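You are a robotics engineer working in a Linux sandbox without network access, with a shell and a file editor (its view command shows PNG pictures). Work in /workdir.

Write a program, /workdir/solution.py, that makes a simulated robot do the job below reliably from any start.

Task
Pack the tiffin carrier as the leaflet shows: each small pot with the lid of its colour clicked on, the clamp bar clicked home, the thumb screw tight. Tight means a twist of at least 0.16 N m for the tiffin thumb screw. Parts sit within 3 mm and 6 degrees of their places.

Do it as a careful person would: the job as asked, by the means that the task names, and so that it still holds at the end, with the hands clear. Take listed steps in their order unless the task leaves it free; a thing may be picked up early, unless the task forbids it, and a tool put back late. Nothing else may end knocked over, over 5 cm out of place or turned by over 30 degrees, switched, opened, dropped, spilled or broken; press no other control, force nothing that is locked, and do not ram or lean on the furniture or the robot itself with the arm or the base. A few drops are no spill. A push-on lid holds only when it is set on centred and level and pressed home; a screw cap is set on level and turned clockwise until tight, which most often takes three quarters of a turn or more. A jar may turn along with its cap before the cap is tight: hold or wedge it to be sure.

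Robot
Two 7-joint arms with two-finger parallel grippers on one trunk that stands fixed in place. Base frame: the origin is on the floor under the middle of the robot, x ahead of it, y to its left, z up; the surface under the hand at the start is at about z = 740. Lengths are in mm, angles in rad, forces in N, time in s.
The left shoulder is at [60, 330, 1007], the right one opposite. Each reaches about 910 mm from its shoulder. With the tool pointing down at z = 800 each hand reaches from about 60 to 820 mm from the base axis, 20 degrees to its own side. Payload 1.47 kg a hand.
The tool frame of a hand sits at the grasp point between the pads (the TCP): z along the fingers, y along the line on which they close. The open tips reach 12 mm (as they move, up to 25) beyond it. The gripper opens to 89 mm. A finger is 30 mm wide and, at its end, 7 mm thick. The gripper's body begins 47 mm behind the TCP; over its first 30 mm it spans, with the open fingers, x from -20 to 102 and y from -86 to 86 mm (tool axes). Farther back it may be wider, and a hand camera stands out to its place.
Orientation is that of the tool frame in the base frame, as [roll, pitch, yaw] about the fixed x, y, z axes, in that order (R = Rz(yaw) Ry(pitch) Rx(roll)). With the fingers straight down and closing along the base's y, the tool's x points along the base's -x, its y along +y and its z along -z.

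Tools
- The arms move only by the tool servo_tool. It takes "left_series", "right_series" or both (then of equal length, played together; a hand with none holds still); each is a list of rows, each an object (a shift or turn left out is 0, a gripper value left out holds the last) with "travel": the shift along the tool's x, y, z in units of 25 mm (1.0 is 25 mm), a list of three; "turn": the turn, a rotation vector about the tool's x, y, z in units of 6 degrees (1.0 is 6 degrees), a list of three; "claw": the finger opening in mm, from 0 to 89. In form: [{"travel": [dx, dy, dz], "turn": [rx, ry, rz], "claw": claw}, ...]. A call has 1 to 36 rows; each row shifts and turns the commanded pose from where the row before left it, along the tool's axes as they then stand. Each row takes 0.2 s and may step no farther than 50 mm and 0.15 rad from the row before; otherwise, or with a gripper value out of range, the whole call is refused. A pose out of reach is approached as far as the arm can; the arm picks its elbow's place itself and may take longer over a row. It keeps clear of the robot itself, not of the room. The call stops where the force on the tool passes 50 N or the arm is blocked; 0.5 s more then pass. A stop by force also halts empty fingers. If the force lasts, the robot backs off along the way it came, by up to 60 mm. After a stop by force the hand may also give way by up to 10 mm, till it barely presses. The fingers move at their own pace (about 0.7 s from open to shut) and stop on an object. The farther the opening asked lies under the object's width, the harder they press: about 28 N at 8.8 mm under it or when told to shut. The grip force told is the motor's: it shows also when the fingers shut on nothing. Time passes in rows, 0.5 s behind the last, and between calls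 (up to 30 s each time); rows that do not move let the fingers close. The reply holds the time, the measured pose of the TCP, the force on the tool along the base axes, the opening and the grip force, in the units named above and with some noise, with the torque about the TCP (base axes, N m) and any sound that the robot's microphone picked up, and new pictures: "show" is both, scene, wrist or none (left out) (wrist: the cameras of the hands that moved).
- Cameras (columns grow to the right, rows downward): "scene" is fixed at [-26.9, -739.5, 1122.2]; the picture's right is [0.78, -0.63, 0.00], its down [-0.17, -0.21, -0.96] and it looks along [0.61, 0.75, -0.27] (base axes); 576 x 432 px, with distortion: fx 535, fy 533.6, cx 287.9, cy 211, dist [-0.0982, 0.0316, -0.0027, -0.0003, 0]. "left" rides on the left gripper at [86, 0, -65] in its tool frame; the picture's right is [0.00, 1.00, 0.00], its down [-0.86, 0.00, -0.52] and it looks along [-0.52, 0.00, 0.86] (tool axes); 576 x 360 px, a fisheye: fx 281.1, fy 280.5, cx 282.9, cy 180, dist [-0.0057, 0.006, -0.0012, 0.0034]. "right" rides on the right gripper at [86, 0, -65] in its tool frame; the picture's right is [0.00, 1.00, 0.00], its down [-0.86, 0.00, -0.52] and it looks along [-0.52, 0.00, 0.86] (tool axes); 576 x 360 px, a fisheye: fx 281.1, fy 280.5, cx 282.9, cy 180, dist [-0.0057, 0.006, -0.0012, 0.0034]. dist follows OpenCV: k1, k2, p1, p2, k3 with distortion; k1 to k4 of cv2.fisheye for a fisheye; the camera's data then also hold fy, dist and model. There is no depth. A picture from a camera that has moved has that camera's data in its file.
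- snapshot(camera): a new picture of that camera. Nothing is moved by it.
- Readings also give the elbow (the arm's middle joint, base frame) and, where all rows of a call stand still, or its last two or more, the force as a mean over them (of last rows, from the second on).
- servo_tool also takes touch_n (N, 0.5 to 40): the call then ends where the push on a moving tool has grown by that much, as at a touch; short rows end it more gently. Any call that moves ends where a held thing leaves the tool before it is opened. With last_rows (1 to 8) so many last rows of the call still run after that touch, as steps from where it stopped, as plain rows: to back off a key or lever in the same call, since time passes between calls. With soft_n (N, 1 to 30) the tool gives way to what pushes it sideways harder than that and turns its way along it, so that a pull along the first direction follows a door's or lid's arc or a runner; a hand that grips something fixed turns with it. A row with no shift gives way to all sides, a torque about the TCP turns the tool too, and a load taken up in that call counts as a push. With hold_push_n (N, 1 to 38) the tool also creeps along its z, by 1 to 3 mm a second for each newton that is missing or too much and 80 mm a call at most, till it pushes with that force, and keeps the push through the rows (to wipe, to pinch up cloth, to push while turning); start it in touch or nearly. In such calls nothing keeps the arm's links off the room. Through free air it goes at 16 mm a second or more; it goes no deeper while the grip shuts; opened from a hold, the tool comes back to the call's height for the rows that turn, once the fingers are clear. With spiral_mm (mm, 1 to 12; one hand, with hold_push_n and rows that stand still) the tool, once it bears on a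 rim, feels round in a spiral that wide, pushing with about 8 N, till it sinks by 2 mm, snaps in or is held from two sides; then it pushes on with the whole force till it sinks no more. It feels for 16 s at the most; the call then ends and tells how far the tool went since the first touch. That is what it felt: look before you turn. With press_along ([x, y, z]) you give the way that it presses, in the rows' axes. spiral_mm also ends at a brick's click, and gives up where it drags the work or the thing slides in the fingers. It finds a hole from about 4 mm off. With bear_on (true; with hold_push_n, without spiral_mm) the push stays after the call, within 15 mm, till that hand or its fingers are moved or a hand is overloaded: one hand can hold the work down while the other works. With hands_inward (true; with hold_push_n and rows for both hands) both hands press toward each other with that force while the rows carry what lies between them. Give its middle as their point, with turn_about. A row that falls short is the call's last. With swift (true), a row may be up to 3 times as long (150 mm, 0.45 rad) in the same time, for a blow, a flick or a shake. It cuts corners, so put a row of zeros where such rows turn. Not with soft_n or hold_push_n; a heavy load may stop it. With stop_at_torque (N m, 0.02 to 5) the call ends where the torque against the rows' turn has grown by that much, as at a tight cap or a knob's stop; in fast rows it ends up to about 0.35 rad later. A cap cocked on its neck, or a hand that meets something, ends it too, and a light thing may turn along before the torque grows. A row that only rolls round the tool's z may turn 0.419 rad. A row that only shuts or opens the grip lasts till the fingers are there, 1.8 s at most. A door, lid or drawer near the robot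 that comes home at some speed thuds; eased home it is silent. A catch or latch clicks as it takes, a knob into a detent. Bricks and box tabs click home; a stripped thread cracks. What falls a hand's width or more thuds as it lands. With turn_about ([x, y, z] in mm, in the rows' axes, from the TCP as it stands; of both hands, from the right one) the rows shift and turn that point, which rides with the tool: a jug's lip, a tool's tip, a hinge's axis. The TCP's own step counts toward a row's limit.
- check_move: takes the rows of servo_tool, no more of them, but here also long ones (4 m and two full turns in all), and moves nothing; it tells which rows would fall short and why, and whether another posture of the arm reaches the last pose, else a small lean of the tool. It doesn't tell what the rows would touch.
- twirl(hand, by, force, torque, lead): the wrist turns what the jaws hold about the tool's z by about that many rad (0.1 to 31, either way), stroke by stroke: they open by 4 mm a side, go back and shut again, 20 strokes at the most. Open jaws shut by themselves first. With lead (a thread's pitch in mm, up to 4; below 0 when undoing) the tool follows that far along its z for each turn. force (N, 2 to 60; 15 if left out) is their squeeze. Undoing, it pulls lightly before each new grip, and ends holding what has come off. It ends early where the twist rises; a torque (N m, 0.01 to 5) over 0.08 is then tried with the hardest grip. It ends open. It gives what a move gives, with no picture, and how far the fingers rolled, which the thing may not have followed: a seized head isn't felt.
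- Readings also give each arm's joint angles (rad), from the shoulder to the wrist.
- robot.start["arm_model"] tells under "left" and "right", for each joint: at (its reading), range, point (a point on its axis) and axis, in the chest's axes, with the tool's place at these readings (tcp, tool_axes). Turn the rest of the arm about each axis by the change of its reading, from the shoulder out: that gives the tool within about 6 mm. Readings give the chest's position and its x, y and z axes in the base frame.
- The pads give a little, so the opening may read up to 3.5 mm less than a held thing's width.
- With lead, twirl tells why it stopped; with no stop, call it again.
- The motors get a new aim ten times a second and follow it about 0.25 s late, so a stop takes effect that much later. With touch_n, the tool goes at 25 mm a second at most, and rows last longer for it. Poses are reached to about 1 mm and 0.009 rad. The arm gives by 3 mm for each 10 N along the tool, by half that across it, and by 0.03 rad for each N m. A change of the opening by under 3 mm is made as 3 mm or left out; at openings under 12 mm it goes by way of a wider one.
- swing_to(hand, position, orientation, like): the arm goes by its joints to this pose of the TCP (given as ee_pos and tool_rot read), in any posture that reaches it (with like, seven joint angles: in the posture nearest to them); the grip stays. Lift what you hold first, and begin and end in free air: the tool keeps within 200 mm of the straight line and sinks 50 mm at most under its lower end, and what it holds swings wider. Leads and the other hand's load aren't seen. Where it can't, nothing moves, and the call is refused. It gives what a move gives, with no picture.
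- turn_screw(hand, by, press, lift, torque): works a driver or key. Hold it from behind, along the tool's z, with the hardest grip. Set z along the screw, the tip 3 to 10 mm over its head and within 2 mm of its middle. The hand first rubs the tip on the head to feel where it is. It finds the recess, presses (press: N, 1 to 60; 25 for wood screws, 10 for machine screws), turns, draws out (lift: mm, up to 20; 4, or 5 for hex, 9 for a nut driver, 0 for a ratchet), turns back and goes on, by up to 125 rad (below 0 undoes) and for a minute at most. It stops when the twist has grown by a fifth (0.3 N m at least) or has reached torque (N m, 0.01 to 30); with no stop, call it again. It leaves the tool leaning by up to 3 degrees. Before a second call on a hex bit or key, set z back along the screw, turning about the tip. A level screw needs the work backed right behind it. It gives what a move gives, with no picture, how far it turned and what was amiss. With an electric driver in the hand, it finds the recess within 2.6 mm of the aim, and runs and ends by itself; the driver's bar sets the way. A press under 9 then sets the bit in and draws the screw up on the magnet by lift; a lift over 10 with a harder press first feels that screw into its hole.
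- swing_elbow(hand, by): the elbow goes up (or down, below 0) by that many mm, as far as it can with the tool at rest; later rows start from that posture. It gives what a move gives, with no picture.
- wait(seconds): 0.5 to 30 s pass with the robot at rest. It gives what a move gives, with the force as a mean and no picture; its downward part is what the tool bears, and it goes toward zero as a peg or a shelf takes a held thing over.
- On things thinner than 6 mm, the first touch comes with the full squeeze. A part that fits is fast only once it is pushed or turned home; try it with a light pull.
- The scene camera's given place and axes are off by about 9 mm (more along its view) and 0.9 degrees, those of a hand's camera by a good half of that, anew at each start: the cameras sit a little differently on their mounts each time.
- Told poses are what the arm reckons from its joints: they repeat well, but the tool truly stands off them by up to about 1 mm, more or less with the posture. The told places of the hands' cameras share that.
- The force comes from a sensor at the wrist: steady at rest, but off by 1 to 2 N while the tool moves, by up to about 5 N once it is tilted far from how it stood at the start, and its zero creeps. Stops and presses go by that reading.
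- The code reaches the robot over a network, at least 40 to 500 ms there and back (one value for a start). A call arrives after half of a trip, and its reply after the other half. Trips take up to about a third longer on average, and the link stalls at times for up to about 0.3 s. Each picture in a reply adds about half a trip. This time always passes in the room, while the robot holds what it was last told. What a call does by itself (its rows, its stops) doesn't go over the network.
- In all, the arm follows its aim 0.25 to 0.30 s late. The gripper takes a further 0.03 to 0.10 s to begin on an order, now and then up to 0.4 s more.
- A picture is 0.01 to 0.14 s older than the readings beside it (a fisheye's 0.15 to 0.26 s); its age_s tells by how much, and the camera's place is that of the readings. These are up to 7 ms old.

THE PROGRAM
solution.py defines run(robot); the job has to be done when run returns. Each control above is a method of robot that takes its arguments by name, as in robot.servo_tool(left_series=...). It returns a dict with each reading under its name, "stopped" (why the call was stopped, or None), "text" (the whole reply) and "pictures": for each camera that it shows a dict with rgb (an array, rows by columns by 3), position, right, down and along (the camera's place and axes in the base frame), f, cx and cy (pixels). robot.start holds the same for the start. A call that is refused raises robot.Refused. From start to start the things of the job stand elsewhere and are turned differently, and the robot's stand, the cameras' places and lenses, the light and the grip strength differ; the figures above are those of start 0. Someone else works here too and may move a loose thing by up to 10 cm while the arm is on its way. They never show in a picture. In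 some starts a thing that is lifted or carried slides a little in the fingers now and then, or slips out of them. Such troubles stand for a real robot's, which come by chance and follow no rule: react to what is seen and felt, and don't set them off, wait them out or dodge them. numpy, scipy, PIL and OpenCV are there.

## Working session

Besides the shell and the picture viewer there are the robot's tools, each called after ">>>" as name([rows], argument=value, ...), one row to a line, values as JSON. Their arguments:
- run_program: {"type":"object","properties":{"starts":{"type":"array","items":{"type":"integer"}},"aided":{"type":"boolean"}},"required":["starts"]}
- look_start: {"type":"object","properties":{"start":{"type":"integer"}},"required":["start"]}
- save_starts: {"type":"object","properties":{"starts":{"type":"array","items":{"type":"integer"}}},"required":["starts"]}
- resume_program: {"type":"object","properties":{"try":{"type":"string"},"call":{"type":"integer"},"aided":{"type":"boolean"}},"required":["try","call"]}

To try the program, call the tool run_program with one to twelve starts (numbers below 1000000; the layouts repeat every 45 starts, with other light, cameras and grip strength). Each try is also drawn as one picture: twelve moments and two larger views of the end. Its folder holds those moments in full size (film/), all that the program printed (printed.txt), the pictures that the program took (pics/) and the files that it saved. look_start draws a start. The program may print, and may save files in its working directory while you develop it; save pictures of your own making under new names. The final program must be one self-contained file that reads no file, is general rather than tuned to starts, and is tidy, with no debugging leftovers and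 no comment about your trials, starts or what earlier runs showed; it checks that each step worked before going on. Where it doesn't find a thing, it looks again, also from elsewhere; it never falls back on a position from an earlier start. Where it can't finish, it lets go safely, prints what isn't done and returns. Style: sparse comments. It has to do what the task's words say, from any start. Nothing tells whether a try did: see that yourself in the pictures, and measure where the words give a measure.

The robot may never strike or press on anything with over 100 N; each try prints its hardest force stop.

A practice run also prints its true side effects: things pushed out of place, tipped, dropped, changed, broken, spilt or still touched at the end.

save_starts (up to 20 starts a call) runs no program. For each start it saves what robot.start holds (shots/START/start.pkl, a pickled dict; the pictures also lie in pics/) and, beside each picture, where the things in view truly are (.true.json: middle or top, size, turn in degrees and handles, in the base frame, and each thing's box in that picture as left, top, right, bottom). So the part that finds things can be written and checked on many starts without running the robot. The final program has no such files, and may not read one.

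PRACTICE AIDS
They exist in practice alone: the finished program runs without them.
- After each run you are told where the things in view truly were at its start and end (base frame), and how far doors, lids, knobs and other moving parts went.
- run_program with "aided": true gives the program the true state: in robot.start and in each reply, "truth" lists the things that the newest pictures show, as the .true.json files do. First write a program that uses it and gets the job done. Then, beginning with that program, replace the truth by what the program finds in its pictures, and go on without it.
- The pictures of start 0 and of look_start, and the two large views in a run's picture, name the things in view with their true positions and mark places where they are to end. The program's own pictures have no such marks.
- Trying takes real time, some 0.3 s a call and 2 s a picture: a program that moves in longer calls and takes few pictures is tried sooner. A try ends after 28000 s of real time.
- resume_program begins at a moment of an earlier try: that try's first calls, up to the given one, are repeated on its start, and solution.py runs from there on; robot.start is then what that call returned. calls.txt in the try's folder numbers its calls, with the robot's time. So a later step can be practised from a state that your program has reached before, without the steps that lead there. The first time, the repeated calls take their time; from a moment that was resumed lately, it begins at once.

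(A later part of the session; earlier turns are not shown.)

```bash
cd /workdir && cat src/m_job.py | head -420
```

```text
# ---------------------------------------------------------------- the job

Step = namedtuple('Step', 'words work args vital', defaults=((), True))
SEAT, SIDES = (-7, 0.7), (0, np.pi)
NUDGES = 1.3 * np.array([(0, 0, 0), (0, 0, 0), (1, 0, 0), (-1, 0, 0), (0, 1, 0), (0, -1, 0),
                         (1, 1, 0), (-1, -1, 0), (1, -1, 0), (-1, 1, 0), (2, 0, 0), (-2, 0, 0)])


class Hold:
    """A thing's pose in the hand. A round thing's y axis is taken along the line on which the fingers close."""

    def __init__(self, arm, thing):
        self.arm, self.thing, self.width = arm, thing, arm.width
        self.take(thing.p, thing.R)
        grip = self.p - self.R[:, 2] * self.p[2] / self.R[2, 2]
        if isinstance(thing, Tin):
            self.p = self.p - grip + [0, np.sign(grip[1]) * TIN_WALL, 0]
        else:
            self.p[1] -= self.p[1] if isinstance(thing, Screw) else grip[1]

    def take(self, p, R):
        if self.thing.round:
            x = unit(np.cross(self.arm.R[:, 1], R[:, 2]))
            R = np.c_[x, np.cross(R[:, 2], x), R[:, 2]]
        self.p, self.R = self.arm.R.T @ (p - self.arm.p), self.arm.R.T @ R

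    @property
    def pose(self):
        return self.arm.p + self.arm.R @ self.p, self.arm.R @ self.R

    @property
    def gripped(self):
        return self.arm.width > self.width - 1.5

    def hand(self, p, R):
        """The hand's pose that puts the thing at this pose."""
        return p - R @ self.R.T @ self.p, R @ self.R.T

    def let_go(self):
        self.thing.p, self.thing.R = self.last_pose = self.pose

    def regrips(self):
        """The hand's poses for taking the thing the same way again: where it was let go, and where it is now."""
        p, R = self.last_pose
        return self.hand(p, R), self.hand(self.thing.p, spin(bearing((R if self.thing.round else self.thing.R)[:, 0])))

    def height_over(self, level, R):
        """How high the hand has to be for the thing and the fingers to clear a level."""
        points = np.vstack([self.p + self.thing.hull() @ self.R.T, hand_points(round(self.width))])
        return max(level - (points @ R[2]).min(), CRUISE - 5)

    def measure(self, view):
        """Finds the thing in the hand: about as it was gripped, or else wherever it has slid to."""
        thing, (p, R) = self.thing, self.pose
        pivot = (self.arm.p + self.arm.R[:, 2] * 17 - p) @ R[:, 2]
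        axes = np.eye(3) if isinstance(thing, Screw) else view.R
        fit = surest(Fit([view], thing.shape, p, R, thing.slid, reaches, axes, pivot)
                     for reaches in ((8, 4, 2.5, 2), (22, 12, 6, 3, 2)))
        if not self.gripped or fit.score < 0.3:
            raise Trouble(f'the {thing.name} is not seen in the hand')
        kept = Fit([view], thing.shape, p, R, thing.gripped, (5, 2.5, 2), axes)
        # One picture tells little about a shift along the line of sight.
        shift, tilt = fit.p - p, norm(fit.R[:, 2] - R[:, 2]) * thing.radius
        close = norm(np.cross(shift, unit(p - view.eye))) < 1.6 and norm(shift) < 6 and tilt < 1.5
        if norm(kept.p - p) < 1.6 and (close or kept.score > 0.8 * fit.score):
            fit = kept
        self.take(fit.p, fit.R)

    def mask(self, view):
        p, R = self.pose
        return view.without(p + self.thing.hull() @ R.T)


class Job:
    def __init__(self, robot):
        state = dict(robot.start)
        self.arms = self.left, self.right = Arm(robot, 'left', state), Arm(robot, 'right', state)
        self.scene, self.refused = Scene(), robot.Refused
        self.arm = self.hold = self.last = None

    def park(self):
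        if self.arm:
            self.arm.retire()
        self.arm = None

    def use(self, arm):
        if self.arm is not arm:
            self.park()
        self.arm = arm
        return arm

    def serves(self, arm):
        return arm.spare(at(self.scene.frame.p, 950)) > 20

    def arm_for(self, p):
        """The arm on that side of the carrier, unless only the other one reaches both this place and the carrier."""
        arms = self.arms if p[1] > self.scene.frame.p[1] + 60 else self.arms[::-1]
        return max(arms, key=lambda arm: (min(arm.spare(p), 15), self.serves(arm)))

    def view_from(self, arm, p, yaw):
        self.use(arm)
        if p[2] >= CRUISE or norm((arm.p - p)[:2]) > 20:
            arm.travel(at(p, max(p[2], CRUISE)), down(yaw), claw=89)
        if p[2] < CRUISE:
            arm.move(arm.within(p), down(yaw))
        return self.scene.unpacked(arm.look()) if self.scene.packed else arm.look()

    # finding things

    def survey(self):
        scene, views = self.scene, []
        for arm in self.arms:
            arm.retire()
        for dx in (0, 80, -80):
            for arm, stations in ((self.left, [(450, 200, 270), (540, 280, 180), (450, 300, 90)]),
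                                  (self.right, [(450, -100, 90), (520, -180, 180), (430, -180, 270)])):
                views += [self.view_from(arm, np.array([x + dx, y, 1060.0]), rad(yaw)) for x, y, yaw in stations]
            if scene.find_frame(views):
                break
        else:
            raise Trouble('the frame is not found')
        over_frame = [(0, 0, CRUISE, 270), (0, 0, CRUISE, 90)]
        for arm, stations in ((self.right, [(-110, -390, CRUISE, 270), (-70, -390, CRUISE, 180)]
                               + [(-60, -250, 880, yaw) for yaw in (90, 180, 270)] + over_frame),
                              (self.left, [(-50, 290, 900, yaw) for yaw in (90, 180, 270)] + over_frame)):
            views += [self.view_from(arm, at(scene.frame.p, z) + [dx, dy, 0], rad(yaw)) for dx, dy, z, yaw in stations]
            calibrate(arm, views, [scene.frame], True)
        scene.measure_board(views)
        missing = scene.search(scene.loose, views, scene.board.p, (260, 580))
        flat = [thing for thing in scene.loose
                if thing not in missing and thing.p[2] == BOARD and scene.inside(thing.p) > 5]
        for arm in (self.right, self.left):
            calibrate(arm, views, [scene.frame] + flat, False)
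        scene.measure_frame(views[-2:])
        for thing in missing:
            self.hunt(thing)

    def hunt(self, thing):
        """Looks for a thing around where it was last, then all over the table."""
        scene, views, last = self.scene, [], thing.p
        if last is not None:
            arm = self.arm_for(last)
            for yaw in (180, 180 + 70 * arm.sign, 180 - 70 * arm.sign):
                spot = at(last, CRUISE + 20) + 10 * heading(rad(yaw))
                views.append(self.view_from(arm, spot, bearing(spot - arm.shoulder) + rad(yaw)))
                if not scene.search([thing], views, last, 170):
                    return
        for dy in (-420, -250, -80, 110, 260, 390):
            arm = self.left if dy > 0 else self.right
            for dx, yaw in ((-90, 180), (40, 180), (-60, 90 * -arm.sign)):
                views.append(self.view_from(arm, at(scene.board.p, CRUISE + 10) + [dx + 50, dy, 0], rad(yaw)))
            if not scene.search([thing], views, scene.board.p + [0, dy, 0], 330, 0.45):
                return
        raise Trouble(f'the {thing.name} is not found')

    # taking and setting down

    def choose_grasp(self, arm, thing, failed):
        """The best grasp, and how much room the hand has there."""
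        blocks = self.scene.blocks([thing])

        def room(grasp):
            return self.scene.clearance(grasp.p + hand_points(grasp.opening) @ grasp.R.T, blocks)

        def merit(grasp):
            roll = abs(arm.roll(grasp.p, grasp.R))
            if roll > 2.45:
                return -np.inf
            free = room(grasp)
            tried = sum(angle_between(other.R, grasp.R) < 0.35 and other.width == grasp.width for other in failed)
            return (min(free, 12) + 5 * min(free - 5, 0) + 2 * min(arm.spare(grasp.p), 0) + 12 * grasp.direct
                    - grasp.cost - 1.5 * roll - 1.5 * angle_between(arm.R, grasp.R) - 15 * tried)

        best = max(thing.grasps(), key=merit)
        return best, room(best)

    def approach(self, arm, thing, views, failed, sure):
        """Comes down over a thing in stages, looking at each; gives the grasp, or None if it must begin anew."""
        scene = self.scene
        grasp, _ = self.choose_grasp(arm, thing, failed)
        arm.travel(at(grasp.p, CRUISE), down(yaw_of(grasp.R)), claw=grasp.opening)
        for stage, height in enumerate((95, 38, None)):
            view = scene.unpacked(arm.look())
            if stage == 0:
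                scene.review(view, thing)
            if facing([view], thing.p, thing.radius):
                if scene.still_there(thing, view, stage == 0):
                    views.append(view)
                    scene.refine(thing, views)
                elif not sure:
                    views.clear()
                    if scene.search([thing], [view], thing.p, 130, 0.45, 3):
                        self.hunt(thing)
                    return None
            last, (grasp, room) = grasp, self.choose_grasp(arm, thing, failed)
            strayed = norm(grasp.p - last.p) > 20 or angle_between(grasp.R, last.R) > 0.4
            if strayed or not height and grasp.width != last.width:
                return None
            if height:
                guard = {'touch_n': 8} if room < 3 else {}
                if arm.go(arm.within(grasp.p + UP * height), grasp.R, claw=grasp.opening, **guard)['stopped']:
                    failed.append(grasp)
                    return None
        return grasp

    def close_on(self, thing, grasp):
        """Down to a grasp, and grips; tells whether the thing is in the hand."""
        arm = self.arm
        if not (arm.feel(grasp.p + UP * 24, grasp.R, 5, 8) or arm.feel(grasp.p, grasp.R, 3, 5)):
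            arm.settle(grasp.p, grasp.R)
        if norm(arm.p - grasp.p) < 2.5:
            arm.grip(thing.squeeze)
            if abs(arm.width - grasp.width) < 2.5:
                self.hold = Hold(arm, thing)
                return True
            arm.grip(grasp.opening)
        return False

    def take(self, thing):
        """Grips a thing and lifts it; tells whether it can go to its place as it is held."""
        views, failed, sure = [], [], False
        for _ in range(10):
            if thing.p is None:
                self.hunt(thing)
            arm, before = self.use(self.arm_for(thing.p)), thing.p
            grasp = self.approach(arm, thing, views, failed, sure)
            sure = not grasp and norm(thing.p - before) < 5
            if grasp:
                if self.close_on(thing, grasp):
                    arm.move(arm.p + UP * 25, step=8)
                    return grasp.direct and self.serves(arm)
                views.clear()
                failed.append(grasp)
        raise Trouble(f'the {thing.name} could not be gripped')

    def fetch(self, thing):
        for _ in range(4):
            if self.take(thing):
                return self.hold
            self.set_aside()
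        raise Trouble(f'the {thing.name} could not be gripped the right way')

    def carry(self, p, R):
        """Over everything, to above where the thing has this pose."""
        hold, arm = self.hold, self.arm
        hand, axes = hold.hand(p, R)
        if max(axes[2, 2], arm.R[2, 2]) > -0.8 and angle_between(axes, arm.R) > 0.3:
            arm.rise(1060)
            arm.move(arm.within(at((arm.p + hand) / 2, 1060)), down(yaw_of(axes)), step=30)
            arm.move(arm.within(at(hand, 1060)), axes, step=30)
        else:
            arm.rise(hold.height_over(OVERHEAD, arm.R))
        arm.move(arm.within(at(hand, hold.height_over(OVERHEAD, axes))), axes, step=30)

    def lower(self, p, R, legs, force, slack):
        """Down onto a place in legs (height, step), of which the last may end in a touch; tells if it got there."""
        arm = self.arm
        hand, axes = self.hold.hand(p, R)
        for height, step in legs[:-1]:
            if arm.feel(hand + UP * height, axes, step, force + step / 2) and arm.p[2] > hand[2] + height + 1:
                return False
        for extra in (0, 2):
            arm.feel(hand + UP * legs[-1][0], axes, legs[-1][1], force + extra)
            if arm.p[2] < hand[2] + slack:
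                return arm.p[2] > hand[2] - 4.5
        return False

    def release(self, opening):
        self.last, self.hold = self.hold, None
        self.last.let_go()
        self.arm.grip(opening)

    def set_aside(self):
        """Sets what the hand holds on a free spot of the board, so that it can be taken afresh."""
        hold, arm, scene = self.hold, self.arm, self.scene
        thing, here = hold.thing, hold.pose[0]
        blocks = scene.blocks([thing])
        taker = max((arm, *self.arms), key=self.serves)
        spots = (scene.board.p + ground(np.zeros(3), BOARD_HALF - 45)[::8, ::8] @ scene.board.R.T).reshape(-1, 3)
        room = (norm(spots[:, None, :2] - blocks[:, :2], axis=2) - blocks[:, 3]).min(1) - thing.radius
        apart = norm(spots - scene.frame.p, axis=1) - thing.radius
        reach = [min(arm.spare(at(spot, CRUISE)), taker.spare(at(spot, CRUISE)), 0) for spot in spots]
        merit = np.minimum(room, 45) + np.minimum(apart, 150) / 2 - norm(spots - here, axis=1) / 30 + reach

        def ease(offer):
            p, R = offer
            hand, axes = hold.hand(p, R)
            room = scene.clearance(hand + hand_points(round(hold.width) + 12) @ axes.T, blocks)
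            roll, next_roll = (abs(each.roll(hand, axes)) for each in (arm, self.arm_for(p)))
            return min(room, 10) - 30 * max(roll - 2.3, 0) - 3 * abs(next_roll - np.pi / 2) - 20 * axes[2, 2]

        spots = spots[np.argsort(-merit)[:5]]
        p, R = max(((spot + UP * thing.rest, R) for spot in spots for R in thing.rests()), key=ease)
        self.carry(p, R)
        arm.move(*hold.hand(p + UP * 70, R))
        self.lower(p, R, [(10, 3), SEAT], 3, 6)
        self.release(hold.width + 12)
        thing.p, thing.R = at(thing.p, p[2]), R
        arm.move(arm.p + UP * 45, step=10)

    def put(self, place, legs, force=2.0, slack=2.5):
        """Brings what the hand holds to its place in the carrier, looking at both before it goes down."""
        hold, arm = self.hold, self.arm
        for tried, nudge in enumerate(NUDGES):
            self.carry(*place())
            view = arm.look()
            hold.measure(view)
            if self.scene.follow_carrier([hold.mask(view)]):
                (p, R), arm.snapped = place(), False
                if self.lower(p + R @ nudge, R, legs, force, slack + tried / 8):
                    return
        raise Trouble(f'the {hold.thing.name} does not go into its place')

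    def regrip(self, thing):
        arm = self.arm
        for hand, axes in self.last.regrips() if self.last and self.last.thing is thing else ():
            arm.travel(at(hand, CRUISE), axes, claw=thing.opening)
            if self.close_on(thing, Grasp(hand, axes, thing.opening, thing.width)):
                return arm.move(arm.p + UP * 25, step=4)
        raise Trouble(f'the {thing.name} could not be gripped again')

    def pack(self, thing, put, check):
        """Puts a thing in and checks it; one that sits badly is gripped again as before and put in anew."""
        if not self.scene.carries(thing):
            self.fetch(thing)
            put(self.hold, self.arm)
        if not check():
            self.regrip(thing)
            put(self.hold, self.arm)
            if not check():
                raise Trouble(f'the {thing.name} does not sit in its place')
        self.scene.pack(thing)

    def look_in(self, yaw=np.pi, height=995):
        """A view into the top of the carrier, which is measured again."""
        arm = self.arm
        arm.rise(height, 12)
        arm.move(arm.within(at(self.scene.frame.p + 40 * heading(yaw), height)), down(yaw), claw=70)
        return arm.look()

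    def find_inside(self, thing, shape, z, height=995):
        """Measures a thing that lies level at this height in the carrier, from other sides too if need be."""
        R = spin(bearing(thing.R[:, 0]))
        for yaw in rad([180, 130, 230]):
            view = self.look_in(yaw, height)
            self.scene.follow_carrier([view])
            for shifts in ([0], [10 * heading(way) for way in YAWS[::6]]):
                fit = surest(Fit([view], shape, at(thing.p, z) + shift, R, thing.free, reaches)
                             for shift in shifts for reaches in ((6, 3, 2), (16, 8, 4, 2)))
                if fit.score > 0.4:
                    return thing.take(fit)
        self.scene.lose(thing)
        raise Trouble(f'the {thing.name} is not seen in the carrier')

    def touch(self, p, R):
        """Sets the shut finger tips on a point from above; gives the height at which they met it."""
        arm = self.arm
        arm.rise(p[2] + tip_depth(0) + 10, 8)
        arm.grip(0)
        arm.move(p + UP * (tip_depth(0) + 9), R, step=25)
        arm.feel(p + UP * (tip_depth(0) - 6), R, 1, 2)
        return arm.p[2] - tip_depth(0)

    def click(self, p, R):
        """Presses on a point harder and harder till a snap is heard, unless what lies there is too high."""
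        arm = self.arm
        if self.touch(p, R) < p[2] + 4.5:
            arm.press(38)
        arm.move(arm.p + UP * 15, step=5)
        return arm.snapped

    # the leaflet's steps

    def nested(self, thing, level, free):
        """Whether a tin or the lid lies level and all the way down in the one below."""
        scene = self.scene
        views = [self.look_in(np.pi + rad(angle) * self.arm.sign, CRUISE) for angle in (-60, 0)]
        flat = thing.fit(views, at(thing.p, level), align(thing.R[:, 2], UP) @ thing.R, reaches=(6, 3, 2))
        fit = thing.fit(views, flat.p, flat.R, free, (3, 2, 2) if flat.score > 0.4 else (16, 8, 4, 2))
        if fit.score < 0.35:
            scene.lose(thing)
            raise Trouble(f'the {thing.name} is not seen in the frame')
        seated = fit.p[2] + TIN_RADIUS * norm(fit.R[:2, 2]) < level + 2.6
        thing.take(flat if seated else fit)
        scene.measure_frame(views)
        return seated

    def stack(self, tin):
        scene, frame = self.scene, self.scene.frame
        level = BOARD + BASE_HEIGHT if scene.top is frame else scene.top.p[2] + TIN_PITCH

        def put(hold, arm):
            def effort(R):
                hand, axes = hold.hand(at(frame.p, OVERHEAD), frame.R @ R)
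                return max(abs(arm.roll(hand, axes)), 2.2) * 1000 - arm.spare(hand)

            half_turn = min((np.eye(3), spin(np.pi)), key=effort)
            legs = [(964 - level, 3), (952 - level, 1), (9, 3), SEAT]
            self.put(lambda: (at((frame.p + scene.top.p) / 2, level), frame.R @ half_turn), legs, 3, 1)
            self.release(tin.opening)

        self.pack(tin, put, lambda: self.nested(tin, level, 'xyzabc'))

    def outward(self, angle):
        """From the divided tin's middle to a compartment; angle 0 is the one nearest to the robot."""
        way = self.scene.tins[-1].R[:, 1]
        return spin(angle) @ (-np.sign(way[0]) * way)

    def compartment(self, angle, radius=COMPARTMENT):
        return self.scene.tins[-1].p + UP * TIN_FLOOR + radius * self.outward(angle)

    def in_compartment(self, thing, shape, angle):
        self.find_inside(thing, shape, self.compartment(angle)[2])
        placed = norm(thing.p - self.compartment(angle)) < thing.leeway
        thing.leeway = min(thing.leeway + 0.4, 3)
        return placed

    def set_pot(self, pot, angle):
```

```bash
cd /workdir && cat src/h_scene.py
```

```text
# ---------------------------------------------------------------- the scene

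MOUNT_SPREAD = np.array([0.01, 0.01, 0.01, 5, 5, 5, 0.01])


def facing(views, p, radius, least=0.3):
    """The views that best show what lies around a place."""
    ring = p + arc(radius, 10, 'step', spacing=radius / 3)[0][None]
    weights = np.array([view.read(view.clear, ring)[1].mean() for view in views])
    return [views[k] for k in np.argsort(-weights)[:8] if weights[k] > least]


def sighting(view, thing, p, R):
    """A fit in one view alone that bears with a camera not yet calibrated."""
    points = ground(at(p, BOARD), thing.radius + 34)
    cue = thing.cue([view], points) * (norm(points - at(p, BOARD), axis=-1) < 30)
    return thing.fit([view], points[np.unravel_index(cue.argmax(), cue.shape)], R, 'xy', (6, 3, 2))


def calibrate(arm, views, things, rough):
    """Adjusts the camera's mount till all its views agree on where the things are."""
    views = [view for view in views if view.arm is arm]
    for first in (rough, False, False):
        seen = []
        for thing in things:
            p, R = thing.p, thing.R
            fits = [sighting(view, thing, p, R) if first else thing.fit([view], p, R, 'xy', (4, 2))
                    for view in facing(views, p, thing.radius)]
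            marks = [mark for fit in fits for mark in fit.marks
                     if fit.score > 0.45 and fit.count > 30 and (first or norm(fit.p - p) < 6)]
            if len(marks) > 1:
                seen.append((thing, marks))
        if not seen:
            return

        def misfit(x):
            arm.mount, errors = x[:7] * MOUNT_SPREAD, []
            for (thing, marks), (dx, dy, yaw, growth) in zip(seen, x[7:].reshape(-1, 4)):
                axes = spin(yaw / 100) @ thing.R * (1 + growth / 100 * (1 - UP))
                errors.append(residuals(marks, axes, thing.p + [dx, dy, 0]))
            return np.concatenate(errors)

        x = np.r_[arm.mount / MOUNT_SPREAD, np.zeros(4 * len(seen))]
        for scale in (4, 1.5) if first else (0.7,):
            x = adjust(misfit, x, scale, np.r_[np.ones(7), np.tile([1e-3, 1e-3, 0.1, 1], len(seen))])
        arm.mount = x[:7] * MOUNT_SPREAD
        for (thing, _), (dx, dy, yaw, _) in zip(seen, x[7:].reshape(-1, 4)):
            thing.p, thing.R = thing.p + [dx, dy, 0], spin(yaw / 100) @ thing.R


@lru_cache
def hand_points(opening):
    """Points on the hand's outline in the tool frame."""
    half, tip = opening / 2, tip_depth(opening)
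    link = np.interp(opening, [0, 26, 45, 89], [56, 63, 72, 87])
    boxes = [(-15, 15, half, half + 7, tip - 40, tip), (-4, 4, half, half + 12, tip - 40, tip - 8),
             (-10, 10, half, half + 32, tip - 52, tip - 38), (-8, 8, 0, link, -68, -42), (-25, 25, 0, 52, -80, -47),
             (-36, 36, 0, 52, -140, -80), (-56, -35, 0, 17, -120, -80), (30, 110, 0, 17, -100, -62),
             (-38, 38, 0, 38, -190, -140)]
    points = []
    for k, box in enumerate(boxes):
        axes = [np.linspace(a, b, int((b - a) / (8 if k < 2 else 18)) + 2) for a, b in np.reshape(box, (3, 2))]
        points.append(np.stack(np.meshgrid(*axes), -1).reshape(-1, 3))
    return np.vstack(points + [part * [1, -1, 1] for part in points])


class Scene:
    def __init__(self):
        self.frame, self.board = Frame('frame'), None
        self.tins = [Tin('rice tin'), Tin('dal tin', 'yellow'), Tin('egg curry tin', 'red'), Tin('divided tin')]
        self.pots = [Pot('pickle pot', 'red'), Pot('chutney pot', 'green')]
        self.caps = [Cap('pickle pot lid', 'red'), Cap('chutney pot lid', 'green')]
        self.laddoos = [Laddoo('first laddoo', 'orange'), Laddoo('second laddoo', 'orange')]
        self.lid, self.bar, self.screw = Lid('lid'), Bar('clamp bar'), Screw('thumb screw', 'yellow')
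        self.loose = self.tins + self.pots + self.caps + self.laddoos + [self.lid, self.bar, self.screw]
        self.packed = []

    @property
    def top(self):
        """The uppermost round part of the carrier."""
        return ([self.frame] + [thing for thing in self.packed if isinstance(thing, (Tin, Lid))])[-1]

    @property
    def level(self):
        return self.top.p[2] + (TIN_HEIGHT if isinstance(self.top, Tin) else 7)

    def pack(self, thing):
        if thing in self.loose:
            self.loose.remove(thing)
            self.packed.append(thing)

    def lose(self, thing):
        if thing in self.loose:
            thing.p = None

    def carries(self, thing):
        """Whether a thing was last in or over the carrier."""
        return thing.p is not None and norm((thing.p - self.frame.p)[:2]) < 60

    def find_frame(self, views):
        points, best = ground([500, 70, BOARD], (320, 500)), (0.5, None)
        for peak in peaks(self.frame.cue(views, points), points, 80, 12, 0.12):
            for yaw in rad([-90, -102, -78]):
                fits = [sighting(view, self.frame, points[peak], spin(yaw)) for view in facing(views, points[peak], 58)]
                score = sum(fit.score * fit.count for fit in fits) / (sum(fit.count for fit in fits) + 60)
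                if score > best[0]:
                    best = score, max(fits, key=lambda fit: fit.score * fit.count)
        if best[1]:
            self.frame.take(best[1])
        return best[1] is not None

    def measure_board(self, views):
        self.board = Fit(views, board_shape, self.frame.p + self.frame.R @ BOARD_MIDDLE, self.frame.R, 'xyc', (8, 4, 2))
        self.screw.holder = self.board.p + self.board.R @ FIXTURES[0][:3]
        wood = self.board.p + ground(np.zeros(3), BOARD_HALF - 20)[::6, ::6] @ self.board.R.T
        for arm in {view.arm for view in views}:
            tints, weights = zip(*(view.read(view.tint, wood) for view in views if view.arm is arm))
            arm.wood = np.median(np.array(tints)[np.array(weights) > 0.3], 0)

    def inside(self, p):
        """How far within the board's edge a place lies."""
        return (BOARD_HALF - np.abs((p - self.board.p) @ self.board.R)[..., :2]).min(-1)

    def blocks(self, but=(), fixtures=True):
        frame = self.frame
        blocks = [(*frame.p[:2], self.level + 20 * (self.top is self.lid), 60)]
        for end in (-1, 1):
            blocks += [(*(frame.p + frame.R @ [end * 63, 0, FRAME_HEIGHT]), 9),
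                       (*at(frame.p + frame.R[:, 0] * end * 63, self.level), 15)]
        if fixtures:
            blocks += [(*(self.board.p + self.board.R @ [x, y, z]), radius) for x, y, z, radius in FIXTURES]
        for thing in self.loose:
            if thing.p is not None and thing not in but:
                blocks += thing.blocks()
        return np.array(blocks)

    def clearance(self, points, blocks):
        """How much room these points have. The wall beyond the tins and the leaflet behind the board count too."""
        out = np.hypot(points[:, :1] - blocks[:, 0], points[:, 1:2] - blocks[:, 1]) - blocks[:, 3]
        x, y, z = ((points - self.board.p) @ self.board.R).T
        things = np.maximum(out, points[:, 2:] - blocks[:, 2] + 3)
        board, table = np.maximum(-self.inside(points), z + 7), z + BOARD - TABLE + 7
        leaflet, wall = BOARD_HALF[1] + 42 + 0.55 * z - y, BOARD_HALF[0] + 155 + x
        return min(room.min() for room in (things, board, table, leaflet, wall))

    def unpacked(self, view):
        """The view with the stack masked out."""
        levels = np.linspace(BOARD, self.level, 6)
        stack = np.vstack([at(self.frame.p, 0) + arc(60, z, 'step', spacing=15)[0] for z in levels])
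        return view.without(stack) if self.packed else view

    def rate(self, thing, views, fits):
        for fit in fits:
            fit.score *= thing.likeness(views, fit)
        return fits

    def candidates(self, thing, views, middle, half, count):
        """Fits of a thing around a place, away from the things already known."""
        points = ground(at(middle, BOARD), np.add(half, thing.radius))
        points[self.inside(points) < 0, 2] = TABLE
        cue, fits = thing.cue(views, points) * (np.abs(points - middle)[..., :2] <= half).all(-1), []
        for x, y, _, radius in self.blocks([thing], False):
            cue[np.hypot(points[..., 0] - x, points[..., 1] - y) < radius + (25 if thing.radius > 50 else 4)] = 0
        for peak in peaks(cue, points, min(1.6 * thing.radius, 80), count, 0.15):
            seen = facing(views, points[peak], thing.radius)
            if seen:
                fits += self.rate(thing, seen, thing.guesses(seen, points[peak], float(self.inside(points[peak]))))
        return fits

    def search(self, things, views, middle, half, least=0.38, count=6):
        """Looks for things afresh; the surest match of each size is settled first. Gives those not found."""
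        missing = list(things)
        for kinds in ((Tin, Lid), (Pot, Cap, Laddoo, Screw), Bar):
            offers = [(fit, thing) for thing in things if isinstance(thing, kinds)
                      for fit in self.candidates(thing, views, middle, half, count)]
            for fit, thing in sorted(offers, key=lambda offer: -offer[0].score):
                taken = any(norm((other.p - fit.p)[:2]) < 0.7 * (other.radius + thing.radius)
                            for other in things if isinstance(other, kinds) and other not in missing)
                if thing in missing and fit.score > least and not taken:
                    thing.take(fit)
                    missing.remove(thing)
        return missing

    def still_there(self, thing, view, wary=True):
        fit = thing.fit([view], thing.p, thing.R)
        return fit.score * (thing.likeness([view], fit) if wary else 1) > 0.38 and norm(fit.p - thing.p) < 6

    def refine(self, thing, views):
        inside = float(self.inside(thing.p))
        views = sorted(views, key=lambda view: norm(view.eye - thing.p))[:2 if inside > 15 else 4]
        fits = [thing.fit(views, thing.p, thing.R)]
        if inside < 15 or isinstance(thing, Screw):
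            fits += thing.guesses(views, at(thing.p, BOARD if inside > 0 else TABLE), inside)
        thing.take(surest(self.rate(thing, views, fits)))

    def review(self, view, but):
        """Follows up the things that are no longer where they were."""
        for thing in self.loose:
            if thing is not but and thing.p is not None and facing([view], thing.p, thing.radius, 0.65):
                if not self.still_there(thing, view):
                    p, R = thing.p, thing.R
                    self.search([thing], [view], p, 120, 0.55, 3)
                    if norm(thing.p - p) < 15:
                        thing.p, thing.R = p, R

    def follow_carrier(self, views):
        """Measures the carrier's top ring again; False if it has been moved."""
        top, ring = self.top, [self.top.ring]
        fit = Fit(views, lambda eye: ring, top.p, None, 'xy', (5, 3, 2))
        if fit.count < 45 or fit.score > 0.4 and norm(fit.p - top.p) < 4:
            if fit.count > 80 and top is not self.frame:
                top.p = fit.p
            return True
        points = ground(top.p, 170)
        for peak in peaks(edge_maps(views, points, ring)[0], points, 30, 3, 0.25):
            found = Fit(views, lambda eye: ring, points[peak])
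            if found.score > max(0.55, fit.score + 0.15):
                shift = found.p - top.p
                for thing in [self.frame] + self.packed:
                    thing.p = thing.p + shift
                return norm(shift) < 4
        return True

    def measure_frame(self, views):
        shape = frame_shape(self.level - BOARD if self.packed else 0)
        fit = Fit(views, shape, self.frame.p, self.frame.R, 'xyc', (6, 3, 2))
        if fit.score > 0.45 and fit.count > 40 and norm((fit.p - self.top.p)[:2]) < 4:
            self.frame.take(fit)
```

```bash
cd /workdir && sed -n 420,620p src/m_job.py
```

```text
    def set_pot(self, pot, angle):
        pot.offset = -6 * np.cos(angle)

        def put(hold, arm):
            self.put(lambda: (self.compartment(angle), spin(bearing(self.outward(0)))), [(47, 3), (4, 2), SEAT])
            self.release(pot.opening)

        self.pack(pot, put, lambda: self.in_compartment(pot, pot_rim, angle))

    def close_pot(self, cap, pot, angle):
        cap.offset, seat = -5 * np.cos(angle), pot.p[2] + CAP_SEAT

        def put(hold, arm):
            self.put(lambda: (at(pot.p, seat), spin(bearing(self.outward(0)))), [(31, 3), (11, 2), SEAT])
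            self.release(cap.opening)

        def check():
            self.find_inside(cap, cap_top, seat)
            return norm((cap.p - pot.p)[:2]) < 5 and self.click(cap.p + UP * cap.height, down(bearing(self.outward(0))))

        self.pack(cap, put, check)

    def draw(self, thing, shift):
        """Draws a thing along the divided tin's floor with the finger tips on its top."""
        self.touch(thing.p + UP * thing.height, down(bearing(self.outward(0))))
        self.arm.move(self.arm.p + shift + 0.8 * unit(shift), step=0.6, hold_push_n=2)
        self.arm.move(self.arm.p + UP * 15, step=5)

    def centre_pots(self):
        for cap, angle in zip(self.scene.caps, SIDES):
            for leeway in (1.1, 1.3, 1.6, 2.0, 2.4):
                self.find_inside(cap, cap_top, self.compartment(angle)[2] + CAP_SEAT)
                off = at(self.compartment(angle) - cap.p, 0)
                if norm(off) < leeway:
                    break
                self.draw(cap, off)
            else:
                raise Trouble(f'the pot with the {cap.name} does not stay in its place')

    def set_laddoo(self, laddoo, angle):
        """The fingers only fit in at one place between the pots' lids and the wall, and stay clear of the dividers."""
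        def put(hold, arm):
            if abs(hold.p[0]) > 2:
                self.set_aside()
                hold, arm = self.fetch(laddoo), self.arm
            yaws = bearing(self.outward(angle)) + np.array([0, np.pi])
            R = spin(min(yaws, key=lambda yaw: abs(arm.roll(self.compartment(angle), down(yaw)))))

            def place():
                beyond = (R @ hold.R.T @ hold.p) @ self.outward(angle)
                return self.compartment(angle, np.clip(COMPARTMENT - beyond + 0.4, 33.2, 35) + beyond), R

            self.put(place, [(50, 3), (8, 2), (1.5, 0.7)], 2, 5)
            self.release(laddoo.opening)

        def check():
            """One that lies beyond the fingers' reach is rolled back."""
            for _ in range(5):
                placed = self.in_compartment(laddoo, laddoo_shape, angle)
                off = self.compartment(angle) - laddoo.p
                if not 4.2 < norm(off) < 16:
                    break
                self.draw(laddoo, 1.6 * off)
            return placed

        self.pack(laddoo, put, check)

    def set_lid(self, lid):
        frame, tin = self.scene.frame, self.scene.tins[-1]
        level = tin.p[2] + TIN_PITCH

        def put(hold, arm):
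            legs = [(46, 3), (33, 1), (9, 3), SEAT]
            self.put(lambda: (at((frame.p + 2 * tin.p) / 3, level), spin(np.pi)), legs, 2, 2.8)
            arm.press(6)
            self.release(lid.opening)

        self.pack(lid, put, lambda: self.nested(lid, level, 'xyzab'))

    def clamp(self, bar):
        frame = self.scene.frame

        def put(hold, arm):
            half_turn = min((np.eye(3), spin(np.pi)), key=lambda R: abs(arm.roll(*hold.hand(frame.p, frame.R @ R))))
            self.put(lambda: (frame.p + UP * (BAR_SEAT + 1), frame.R @ half_turn), [(14, 3), (5, 1), SEAT], 3)
            self.release(bar.opening)

        def check():
            self.find_inside(bar, bar_shape, BOARD + BAR_SEAT, 1035)
            yaws = bearing(bar.R[:, 0]) + np.array([0, np.pi])
            R = down(min(yaws, key=lambda yaw: abs(self.arm.roll(bar.p, down(yaw)))))
            return norm((bar.p - frame.p)[:2]) < 5 and self.click(bar.p + UP * bar.height, R)

        self.pack(bar, put, check)

    def screw_in_bar(self, screw, z):
        arm, bar = self.arm, self.scene.bar
        for yaw in rad([180, 150, 210]):
            arm.travel(at(bar.p, 1050), down(bearing(bar.p - arm.shoulder) + yaw), claw=50)
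            view = arm.look()
            self.scene.follow_carrier([view])
            fit = Fit([view], screw_head, at(bar.p, z))
            if fit.score > 0.4 and norm((fit.p - bar.p)[:2]) < 4:
                screw.take(fit)
                return True
        return False

    def start_screw(self, screw):
        """With a level hand: first the tip on the bar beside the hole, which tells its height, then into the hole."""
        bar = self.scene.bar

        def put(hold, arm):
            R = spin(bearing(bar.p - arm.shoulder) - rad(60) * arm.sign + np.pi)
            beside = 28 * bar.R[:, 0] * np.sign(bar.R[1, 0]) * arm.sign + UP * SCREW_ON_BAR
            self.put(lambda: (bar.p + beside, R), [(14, 3), SEAT], 3, 14)
            arm.feel(arm.p - UP * 14, arm.R, 0.7, 3)
            p, axes = hold.pose
            hold.take(at(p, bar.p[2] + SCREW_ON_BAR), axes)
            self.put(lambda: (bar.p + UP * SCREW_LOOSE, R), [(16, 3), SEAT], 3, 3.5)
            self.release(45)
            arm.move(arm.p + UP * 50, step=15)
            arm.retire()

        def check():
            if not self.screw_in_bar(screw, bar.p[2] + SCREW_LOOSE):
                self.scene.lose(screw)
                raise Trouble(f'the {screw.name} is not seen in the bar')
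            return True

        self.pack(screw, put, check)

    def tighten(self, screw):
        arm, lowest = self.arm, self.scene.bar.p[2] + SCREW_TIGHT
        if not self.screw_in_bar(screw, screw.p[2]):
            raise Trouble(f'the {screw.name} is not seen in the bar')
        R = down(yaw_of(arm.R))
        arm.settle(screw.p + UP * 36, R)
        arm.feel(screw.p + UP * 18, R, 3, 4)
        for calls in range(1, 5):
            stopped = arm.call('twirl', hand=arm.side, by=18, force=10, torque=0.06, lead=1.25)['stopped']
            arm.move(at(screw.p, max(screw.p[2] - 3.5 * calls, lowest) + 18), R)
            if stopped:
                break
        tight = 'twist' in (stopped or '') and arm.twist(0.22)
        screw.p = at(screw.p, self.touch(at(screw.p, lowest + 11), R) - 7)
        arm.rise(1040, 10)
        if not tight or screw.p[2] > lowest + 3:
            raise Trouble(f'the {screw.name} is not tight')

    def steps(self):
        scene = self.scene
        return [Step('the frame found', self.survey),
                *(Step(f'the {tin.name} in the frame', self.stack, (tin,)) for tin in scene.tins),
                *(Step(f'the {pot.name} in its compartment', self.set_pot, (pot, side))
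                  for pot, side in zip(scene.pots, SIDES)),
                *(Step(f'the {cap.name} clicked on', self.close_pot, (cap, pot, side))
                  for cap, pot, side in zip(scene.caps, scene.pots, SIDES)),
                Step('the closed pots centred', self.centre_pots, vital=False),
                *(Step(f'the {laddoo.name} in its place', self.set_laddoo, (laddoo, side + np.pi / 2), vital=False)
                  for laddoo, side in zip(scene.laddoos, SIDES)),
                Step('the pots still in their places', self.centre_pots, vital=False),
                Step('the lid on', self.set_lid, (scene.lid,)),
                Step('the clamp bar clicked home', self.clamp, (scene.bar,)),
                Step('the thumb screw in the bar', self.start_screw, (scene.screw,)),
                Step('the thumb screw tight', self.tighten, (scene.screw,))]

    def free_hand(self):
        """Sets down what the hand still holds; what it has lost will be looked for below it."""
        hold, arm = self.hold, self.arm
        if hold and hold.gripped:
            self.set_aside()
        elif hold:
            self.last, self.hold = hold, None
            hold.let_go()
            hold.thing.p = at(hold.thing.p, BOARD)
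        if arm:
            arm.rise(CRUISE, 12)

    def attempt(self, work, args=()):
        for _ in range(6):
            try:
                self.free_hand()
                work(*args)
                return True
            except (Trouble, self.refused) as trouble:
                print('Trouble:', trouble)
        return False


def run(robot):
    job, undone = Job(robot), []
    for step in job.steps():
        if any(failed.vital for failed in undone) or not job.attempt(step.work, step.args):
            undone.append(step)
    job.attempt(job.park)
    if undone:
        print('Not done:', '; '.join(step.words for step in undone))
```

```bash
cd /workdir && cat src/g_things.py src/e_shapes.py
```

```text
# ---------------------------------------------------------------- things

YAWS = rad(np.arange(0, 360, 10))
Grasp = namedtuple('Grasp', 'p R opening width direct cost', defaults=(True, 0.0))


class Thing:
    """A loose part. Its origin is the middle of its underside; depth is how far the finger tips go below its top."""
    free, loose, gripped, slid = 'xy', 'xyzab', 'xy', 'xyzb'
    offset, rest, round = 0.0, 0.0, True

    def __init__(self, name, colour=None):
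        self.name, self.colour = name, colour
        self.p, self.R, self.leeway = None, np.eye(3), 2.0

    def take(self, fit):
        self.p, self.R = fit.p, fit.R

    def blocks(self):
        """Upright cylinders (x, y, top, radius) that hold it."""
        return [(*self.p[:2], self.p[2] + self.height + self.radius * norm(self.R[:2, 2]), self.radius)]

    def hull(self):
        return np.vstack([arc(self.radius + 2, z, 'step', spacing=self.radius / 4)[0] for z in (-1, self.height + 1)])

    def rests(self):
        """The ways it can be set down."""
        return [spin(yaw) for yaw in YAWS[::3]]

    def cue(self, views, points):
        return colour_map(views, points, self.colour, self.radius - 2, (2, self.height - 2))

    def share(self, views, colour, points):
        return average(views, [view.painted(colour) for view in views], points.reshape(1, -1, 3))[0]

    def likeness(self, views, fit):
        inside = fit.p + arc(0.75 * self.radius, self.height / 2, 'step')[0] @ fit.R.T
        return min(1.0, 3 * self.share(views, self.colour, inside))

    def fit(self, views, p, R=None, free=None, reaches=(8, 4, 2.5, 2)):
        return Fit(views, self.shape, p, R, free or self.free, reaches)

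    def guesses(self, views, p, inside):
        """Fits for each way it may rest there: on the board, on the table, or tipped over the board's edge."""
        fits = [self.fit(views, at(p, BOARD))] if inside > -12 else []
        if inside < 20 - self.radius:
            fits.append(self.fit(views, at(p, TABLE)))
        if -self.radius - 10 < inside < 5:
            fits.append(self.fit(views, at(p, BOARD - 4), free=self.loose).doubted())
        return fits

    def grasp(self, point, R, offset, depth, direct=True, cost=0.0, width=None):
        width = width or self.width
        return Grasp(point - R @ [offset, 0, tip_depth(width) - depth], R, max(width + 12, 20), width, direct, cost)

    def grasps(self):
        top, tilt = self.p + self.R[:, 2] * self.height, align(UP, self.R[:, 2])
        for yaw in YAWS:
            yield self.grasp(top, tilt @ down(yaw), self.offset, self.depth)
            for lean in rad([-30, -15, 15, 30]):
                R = tilt @ down(yaw) @ turn([0, lean, 0])
                yield self.grasp(top, R, -7 * np.sign(lean), self.depth - 2, False, 8 * abs(lean))


class Pot(Thing):
    radius, height, shape = 17.0, 24.0, staticmethod(pot_shape)
    width, squeeze, opening, depth = 34.0, 29.0, 39.0, 9.5


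class Cap(Thing):
    radius, height, shape = 20.0, 11.6, staticmethod(cap_shape)
    width, squeeze, opening, depth = 39.5, 33.0, 44.0, 9.0


class Laddoo(Thing):
    radius, height, shape, loose, slid = 17.0, 32.0, staticmethod(laddoo_shape), 'xyz', 'xyz'
    width, squeeze, opening, depth = 32.3, 30.6, 36.0, 19.5

    def cue(self, views, points):
        return colour_map(views, points, self.colour, 14, (15,))


class Lid(Thing):
    radius, height, shape, slid = 59.0, 26.0, staticmethod(lid_shape), 'xzb'
    width, squeeze, opening, depth = 24.0, 0.0, 35.0, 13.5
    ring = arc(58.6, 7.2, 'step')

    def blocks(self):
        return [(*self.p[:2], self.p[2] + 12 + 59 * norm(self.R[:2, 2]), 59), (*self.p[:2], self.p[2] + 26, 12)]

    def cue(self, views, points):
        return edge_maps(views, points, [self.ring])[0]

    def likeness(self, views, fit):
        rings = np.array([fit.p + arc(r, z, 'step', spacing=r / 3)[0][:16] @ fit.R.T for r, z in ((6, 25), (45, 9))])
        knob, plate = average(views, [view.colour[..., 0] for view in views], rings)
        return float(np.clip(2.5 * (1 - knob / (plate + 1)), 0, 1))


class Frame(Thing):
    radius, height, free, shape = 60.0, FRAME_HEIGHT, 'xyc', staticmethod(frame_shape())
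    ring = arc(58, BASE_HEIGHT, 'step')

    def cue(self, views, points):
        return edge_maps(views, points, [self.ring])[0]


class Tin(Thing):
    radius, height, free, shape, gripped, slid = 59.0, TIN_HEIGHT, 'xyc', staticmethod(tin_shape), 'zabc', 'zabc'
    width, squeeze, opening, depth, round = 5.7, 0.0, 16.0, 16.0, False
    ring = arc(TIN_RADIUS, TIN_HEIGHT, 'ridge')

    def blocks(self):
        return super().blocks() + [(*(self.p + self.R @ [end * 63, 0, 41]), 14) for end in (-1, 1)]

    def hull(self):
        return np.vstack([super().hull(), [(x, y, z) for x in (-73, 73) for y in (-13, 13) for z in (25, 40)]])

    def cue(self, views, points):
        level, raised = (edge_maps(views, points + UP * z, [self.ring])[0] for z in (0, 6))
        return np.maximum(level, 0.8 * raised)

    def fit(self, views, p, R=None, free=None, reaches=(8, 4, 2.5, 2)):
        if R is not None:
            return super().fit(views, p, R, free, reaches)
        rim = Fit(views, tin_rim, p, None, free or 'xy', reaches)
        turns = np.array([(rim.R @ spin(yaw)).T for yaw in rad(np.arange(0, 180, 0.75))])
        lugs = np.array([(end * x, y, LUG_TOP) for end in (-1, 1) for x in range(63, 71) for y in (-10.8, 10.8)])
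        best = ridges(views, rim.p + lugs @ turns, 4 * turns[:, 1:2]).argmax()
        return super().fit(views, rim.p, turns[best].T, (free or 'xy') + 'c', (2.5, 2))

    def likeness(self, views, fit):
        inside = fit.p + ground(UP * 36, 24) @ fit.R.T
        red, yellow = (self.share(views, colour, inside) for colour in ('red', 'yellow'))
        if self.colour:
            return float(np.clip(3 * yellow if self.colour == 'yellow' else 3 * red - yellow, 0, 1))
        ways = np.array([fit.R @ heading(rad(angle)) for angle in (45, 135, 225, 315)])
        walls = fit.p + fit.R[:, 2] * 17 + ways[:, None] * np.arange(6, 45)[:, None]
        divided = np.clip(np.median(ridges(views, walls, 3.5 * np.roll(ways, 1, 0)[:, None])) / 0.06 - 0.3, 0, 1)
        return float(np.clip(1 - 3 * max(red, yellow), 0, 1) * (divided if 'divided' in self.name else 1 - divided))

    def grasps(self):
        """By the wall, about midway between the lugs."""
        for side in (-90, 90):
            for off in (0, -15, 15, -45, 45):
                angle = rad(side + off)
                rim = self.p + self.R @ at(TIN_WALL * heading(angle), TIN_HEIGHT)
                for way in (-1, 1):
                    R = self.R @ down(angle + way * np.pi / 2)
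                    yield self.grasp(rim, R, 0, self.depth, abs(off) < 20, abs(off) / 5)


class Bar(Thing):
    radius, height, free, shape, gripped, slid = 69.0, 16.0, 'xyc', staticmethod(bar_shape), 'xyc', 'xyzbc'
    width, squeeze, opening, depth, round = 21.9, 0.0, 34.0, 13.0, False
    yaws = rad(np.arange(0, 180, 7.5))

    def blocks(self):
        return [(*(self.p + self.R @ [x, 0, 16]), 15) for x in np.linspace(-58, 58, 7)]

    def hull(self):
        return np.array([(x, y, z) for x in (-70, 0, 70) for y in (-14, 14) for z in (0, 16)], float)

    def cue(self, views, points):
        return edge_maps(views, points + UP * 6, bar_shape(UP * 300), self.yaws).max(0)

    def likeness(self, views, fit):
        return 1.0

    def guesses(self, views, p, inside):
        maps = edge_maps(views, ground(p + UP * 6, 80), bar_shape(UP * 300), self.yaws)
        R = spin(self.yaws[maps[:, 40, 40].argmax()])
        fits = [self.fit(views, at(p, z), R, reaches=(5, 3, 2)) for z in (BOARD + 10, BOARD, TABLE)]
        best = surest(fits)
        return fits + [self.fit(views, best.p, best.R, 'xyzabc', (4, 2.5, 2)).doubted()]

    def grasps(self):
        for yaw in (0, np.pi):
            for lean in rad([0, -20, 20]):
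                R = self.R @ down(yaw) @ turn([0, lean, 0])
                yield self.grasp(self.p + self.R[:, 2] * 16, R, 0, self.depth - 15 * abs(lean), not lean, 8 * abs(lean))


class Screw(Thing):
    """Its origin is the middle of its head, and its z points away from the shank."""
    radius, height, free, shape, slid = 16.0, 15.0, 'xyc', staticmethod(screw_shape), 'xy'
    width, squeeze, rest, holder = 29.7, 0.0, 14.8, None

    def blocks(self):
        return [(*(self.p - self.R[:, 2] * s + UP * r), r) for s, r in ((0, 16), (18, 6), (27, 6))]

    def hull(self):
        return np.vstack([arc(r, z, 'step')[0] for r, z in ((17, 8), (17, -8), (6, -32))])

    def rests(self):
        return [R @ turn([0, pitch, 0]) for R in super().rests() for pitch in (-np.pi / 2, np.pi / 2)]

    def cue(self, views, points):
        return colour_map(views, points, self.colour, 11, (8, 18))

    def likeness(self, views, fit):
        return min(1.0, 1.5 * self.share(views, self.colour, fit.p - fit.R[:, 2] * np.arange(0, 29, 2)[:, None]))

    def guesses(self, views, p, inside):
        """Lying level, leaning on its tip, on its head or in its holder."""
        layers, fits = [view.painted(self.colour) for view in views], []
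        for floor in [z for z, may in ((BOARD, inside > -12), (TABLE, inside < 10)) if may]:
            for height, slope in ((14.8, 0), (16.4, 0.445)):
                head = at(p, floor + height)
                ways = np.array([unit(heading(angle) + UP * slope) for angle in rad(np.arange(0, 360, 6))])
                shank = average(views, layers, head - ways[:, None] * np.arange(12, 30, 1.5)[:, None])
                fits += [self.fit(views, head, align(UP, ways[best])) for best in peaks(shank, ways, 0.7, 2, 0.05)]
            fits.append(self.fit(views, at(p, floor + 7), DOWN, 'xy'))
        if norm((p - self.holder)[:2]) < 25:
            fits.append(self.fit(views, at(p, BOARD + 29), None, 'xy'))
        if inside > 30:
            return fits
        best = max(fits, key=lambda fit: fit.score * self.likeness(views, fit))
        loose = self.fit(views, best.p, best.R, 'xyzabc', (6, 3, 2)).doubted()
        return fits + [loose] if norm(loose.p - best.p) < 8 else fits

    def grasps(self):
        """By the head with the camera on the head's side, so that a level hand sets it upright; else by the shank."""
        axis = self.R[:, 2]
        if axis[2] > 0.9:
            for yaw in YAWS:
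                yield self.grasp(self.p, down(yaw), 0, 5)
        elif axis[2] < -0.9:
            for yaw in YAWS:
                yield self.grasp(self.p - 24 * axis, down(yaw) @ turn([0, rad(-35), 0]), -2, 4, False, 0, 8)
        else:
            for way in (-1, 1):
                for lean in rad([0, -25, -12, 15, 30]):
                    R = down(bearing(way * axis)) @ turn([0, lean, 0])
                    direct = way < 0 and rad(60) < np.arccos(axis[2]) + lean < rad(97)
                    yield self.grasp(self.p, R, 7 * way, 6, direct, 8 * abs(lean))
                yield self.grasp(self.p - 22 * axis, down(bearing(way * axis)), -9 * way, 5, False, 3, 8)


def tin_rim(eye):
    return [arc(TIN_RADIUS, TIN_HEIGHT, 'ridge')]


def tin_lugs(eye):
    curves = []
    for end in (-1, 1):
        slope = -end * unit(eye - [end * 65, 0, LUG_TOP])[[0, 2]]
        start = 60.5 + (TIN_HEIGHT - LUG_TOP + 1) * max(0, slope[0] / abs(slope[1]))
        if start < 67:
            curves += [line([end * start, y, LUG_TOP], [end * 71, y, LUG_TOP], 'ridge', 0.7) for y in (-10.8, 10.8)]
    return curves


def tin_shape(eye):
    return tin_rim(eye) + tin_lugs(eye)


def frame_shape(level=0.0):
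    """The frame's outline above this height; the uprights stand on its x axis."""
    def shape(eye):
        curves = [] if level else [arc(58, BASE_HEIGHT, 'step')]
        for end in (-1, 1):
            corners = np.array([[end * x, y, 0] for x in (61.3, 64.3) for y in (-7.5, 7.5)])
            angles = [wrap(bearing(corner - eye) - bearing(corners.mean(0) - eye)) for corner in corners]
            for corner in corners[[np.argmin(angles), np.argmax(angles)]]:
                curves.append(line(at(corner, level + 5), at(corner, 198), 'step', 2.5 if not level else 1.5))
            curves.append(line([end * 62.8, -4.5, FRAME_HEIGHT], [end * 62.8, 4.5, FRAME_HEIGHT], 'ridge', 0.7))
        return curves
    return shape


def pot_shape(eye):
    return drum(eye, 16.9, 1.7, 24.1, 'hue') + [arc(16.2, 24, 'ridge', bearing(eye), 1.3, 1.2)]


def pot_rim(eye):
    return [arc(16.2, 24, 'ridge', spacing=1.2)]


def cap_shape(eye):
    return drum(eye, 19.6, 0.8, 11.6, 'hue')


def cap_top(eye):
    return [arc(19.4, 11.6, 'step', spacing=1.5)]


def laddoo_shape(eye):
    middle = np.array([0, 0, 15.3])
    distance = norm(eye - middle)
    points, tangents, kind = arc(16.8 * np.sqrt(1 - (16.8 / distance) ** 2), 16.8 ** 2 / distance, 'hue', spacing=1.5)
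    R = align(UP, unit(eye - middle))
    return [(middle + points @ R.T, tangents @ R.T, kind)]


def lid_shape(eye):
    return [arc(58.6, 7.2, 'step')] + drum(eye, 11.2, 10.5, 25.3, 'step')


def bar_shape(eye):
    curves = [arc(5.1, 16, 'step', spacing=1), arc(11, 16, 'step', bearing(eye) + np.pi, 1.2, 1)]
    for end in (-1, 1):
        curves += [line([end * x, -y, 12], [end * x, y, 12], spacing=1)
                   for x, y in ((68.5, 11.8), (65.4, 8.6), (60.3, 8.6))]
        for side in (-1, 1):
            curves += [line([end * a, side * y, 12], [end * b, side * y, 12], spacing=1.5)
                       for a, b, y in ((12, 57, 8.6), (56, 68.5, 11.8))]
    return curves


def screw_shape(eye):
    """Origin in the middle of the head, z away from the shank."""
    curves = screw_head(eye)
    for points, tangents, kind in drum(eye, 3.9, -30.5, -12, 'hue'):
        through = points + (eye - points) * ((-7 - points[:, 2]) / (eye[2] - points[:, 2] + 1e-6))[:, None]
        seen = (points[:, 2] < -12.5) & ((eye[2] < -7) | (norm(through[:, :2], axis=1) > 16))
        if seen.any():
            curves.append((points[seen], tangents[seen], kind))
    return curves


def screw_head(eye):
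    return drum(eye, 14.45, -6.7, 6.7, 'hue')


def board_shape(eye):
    corners = [np.r_[BOARD_HALF * signs, 0] for signs in ((1, 1), (1, -1), (-1, -1), (-1, 1))]
    return [line(a, b, 'hue', 8) for a, b in zip(corners, corners[1:] + corners[:1])]
```

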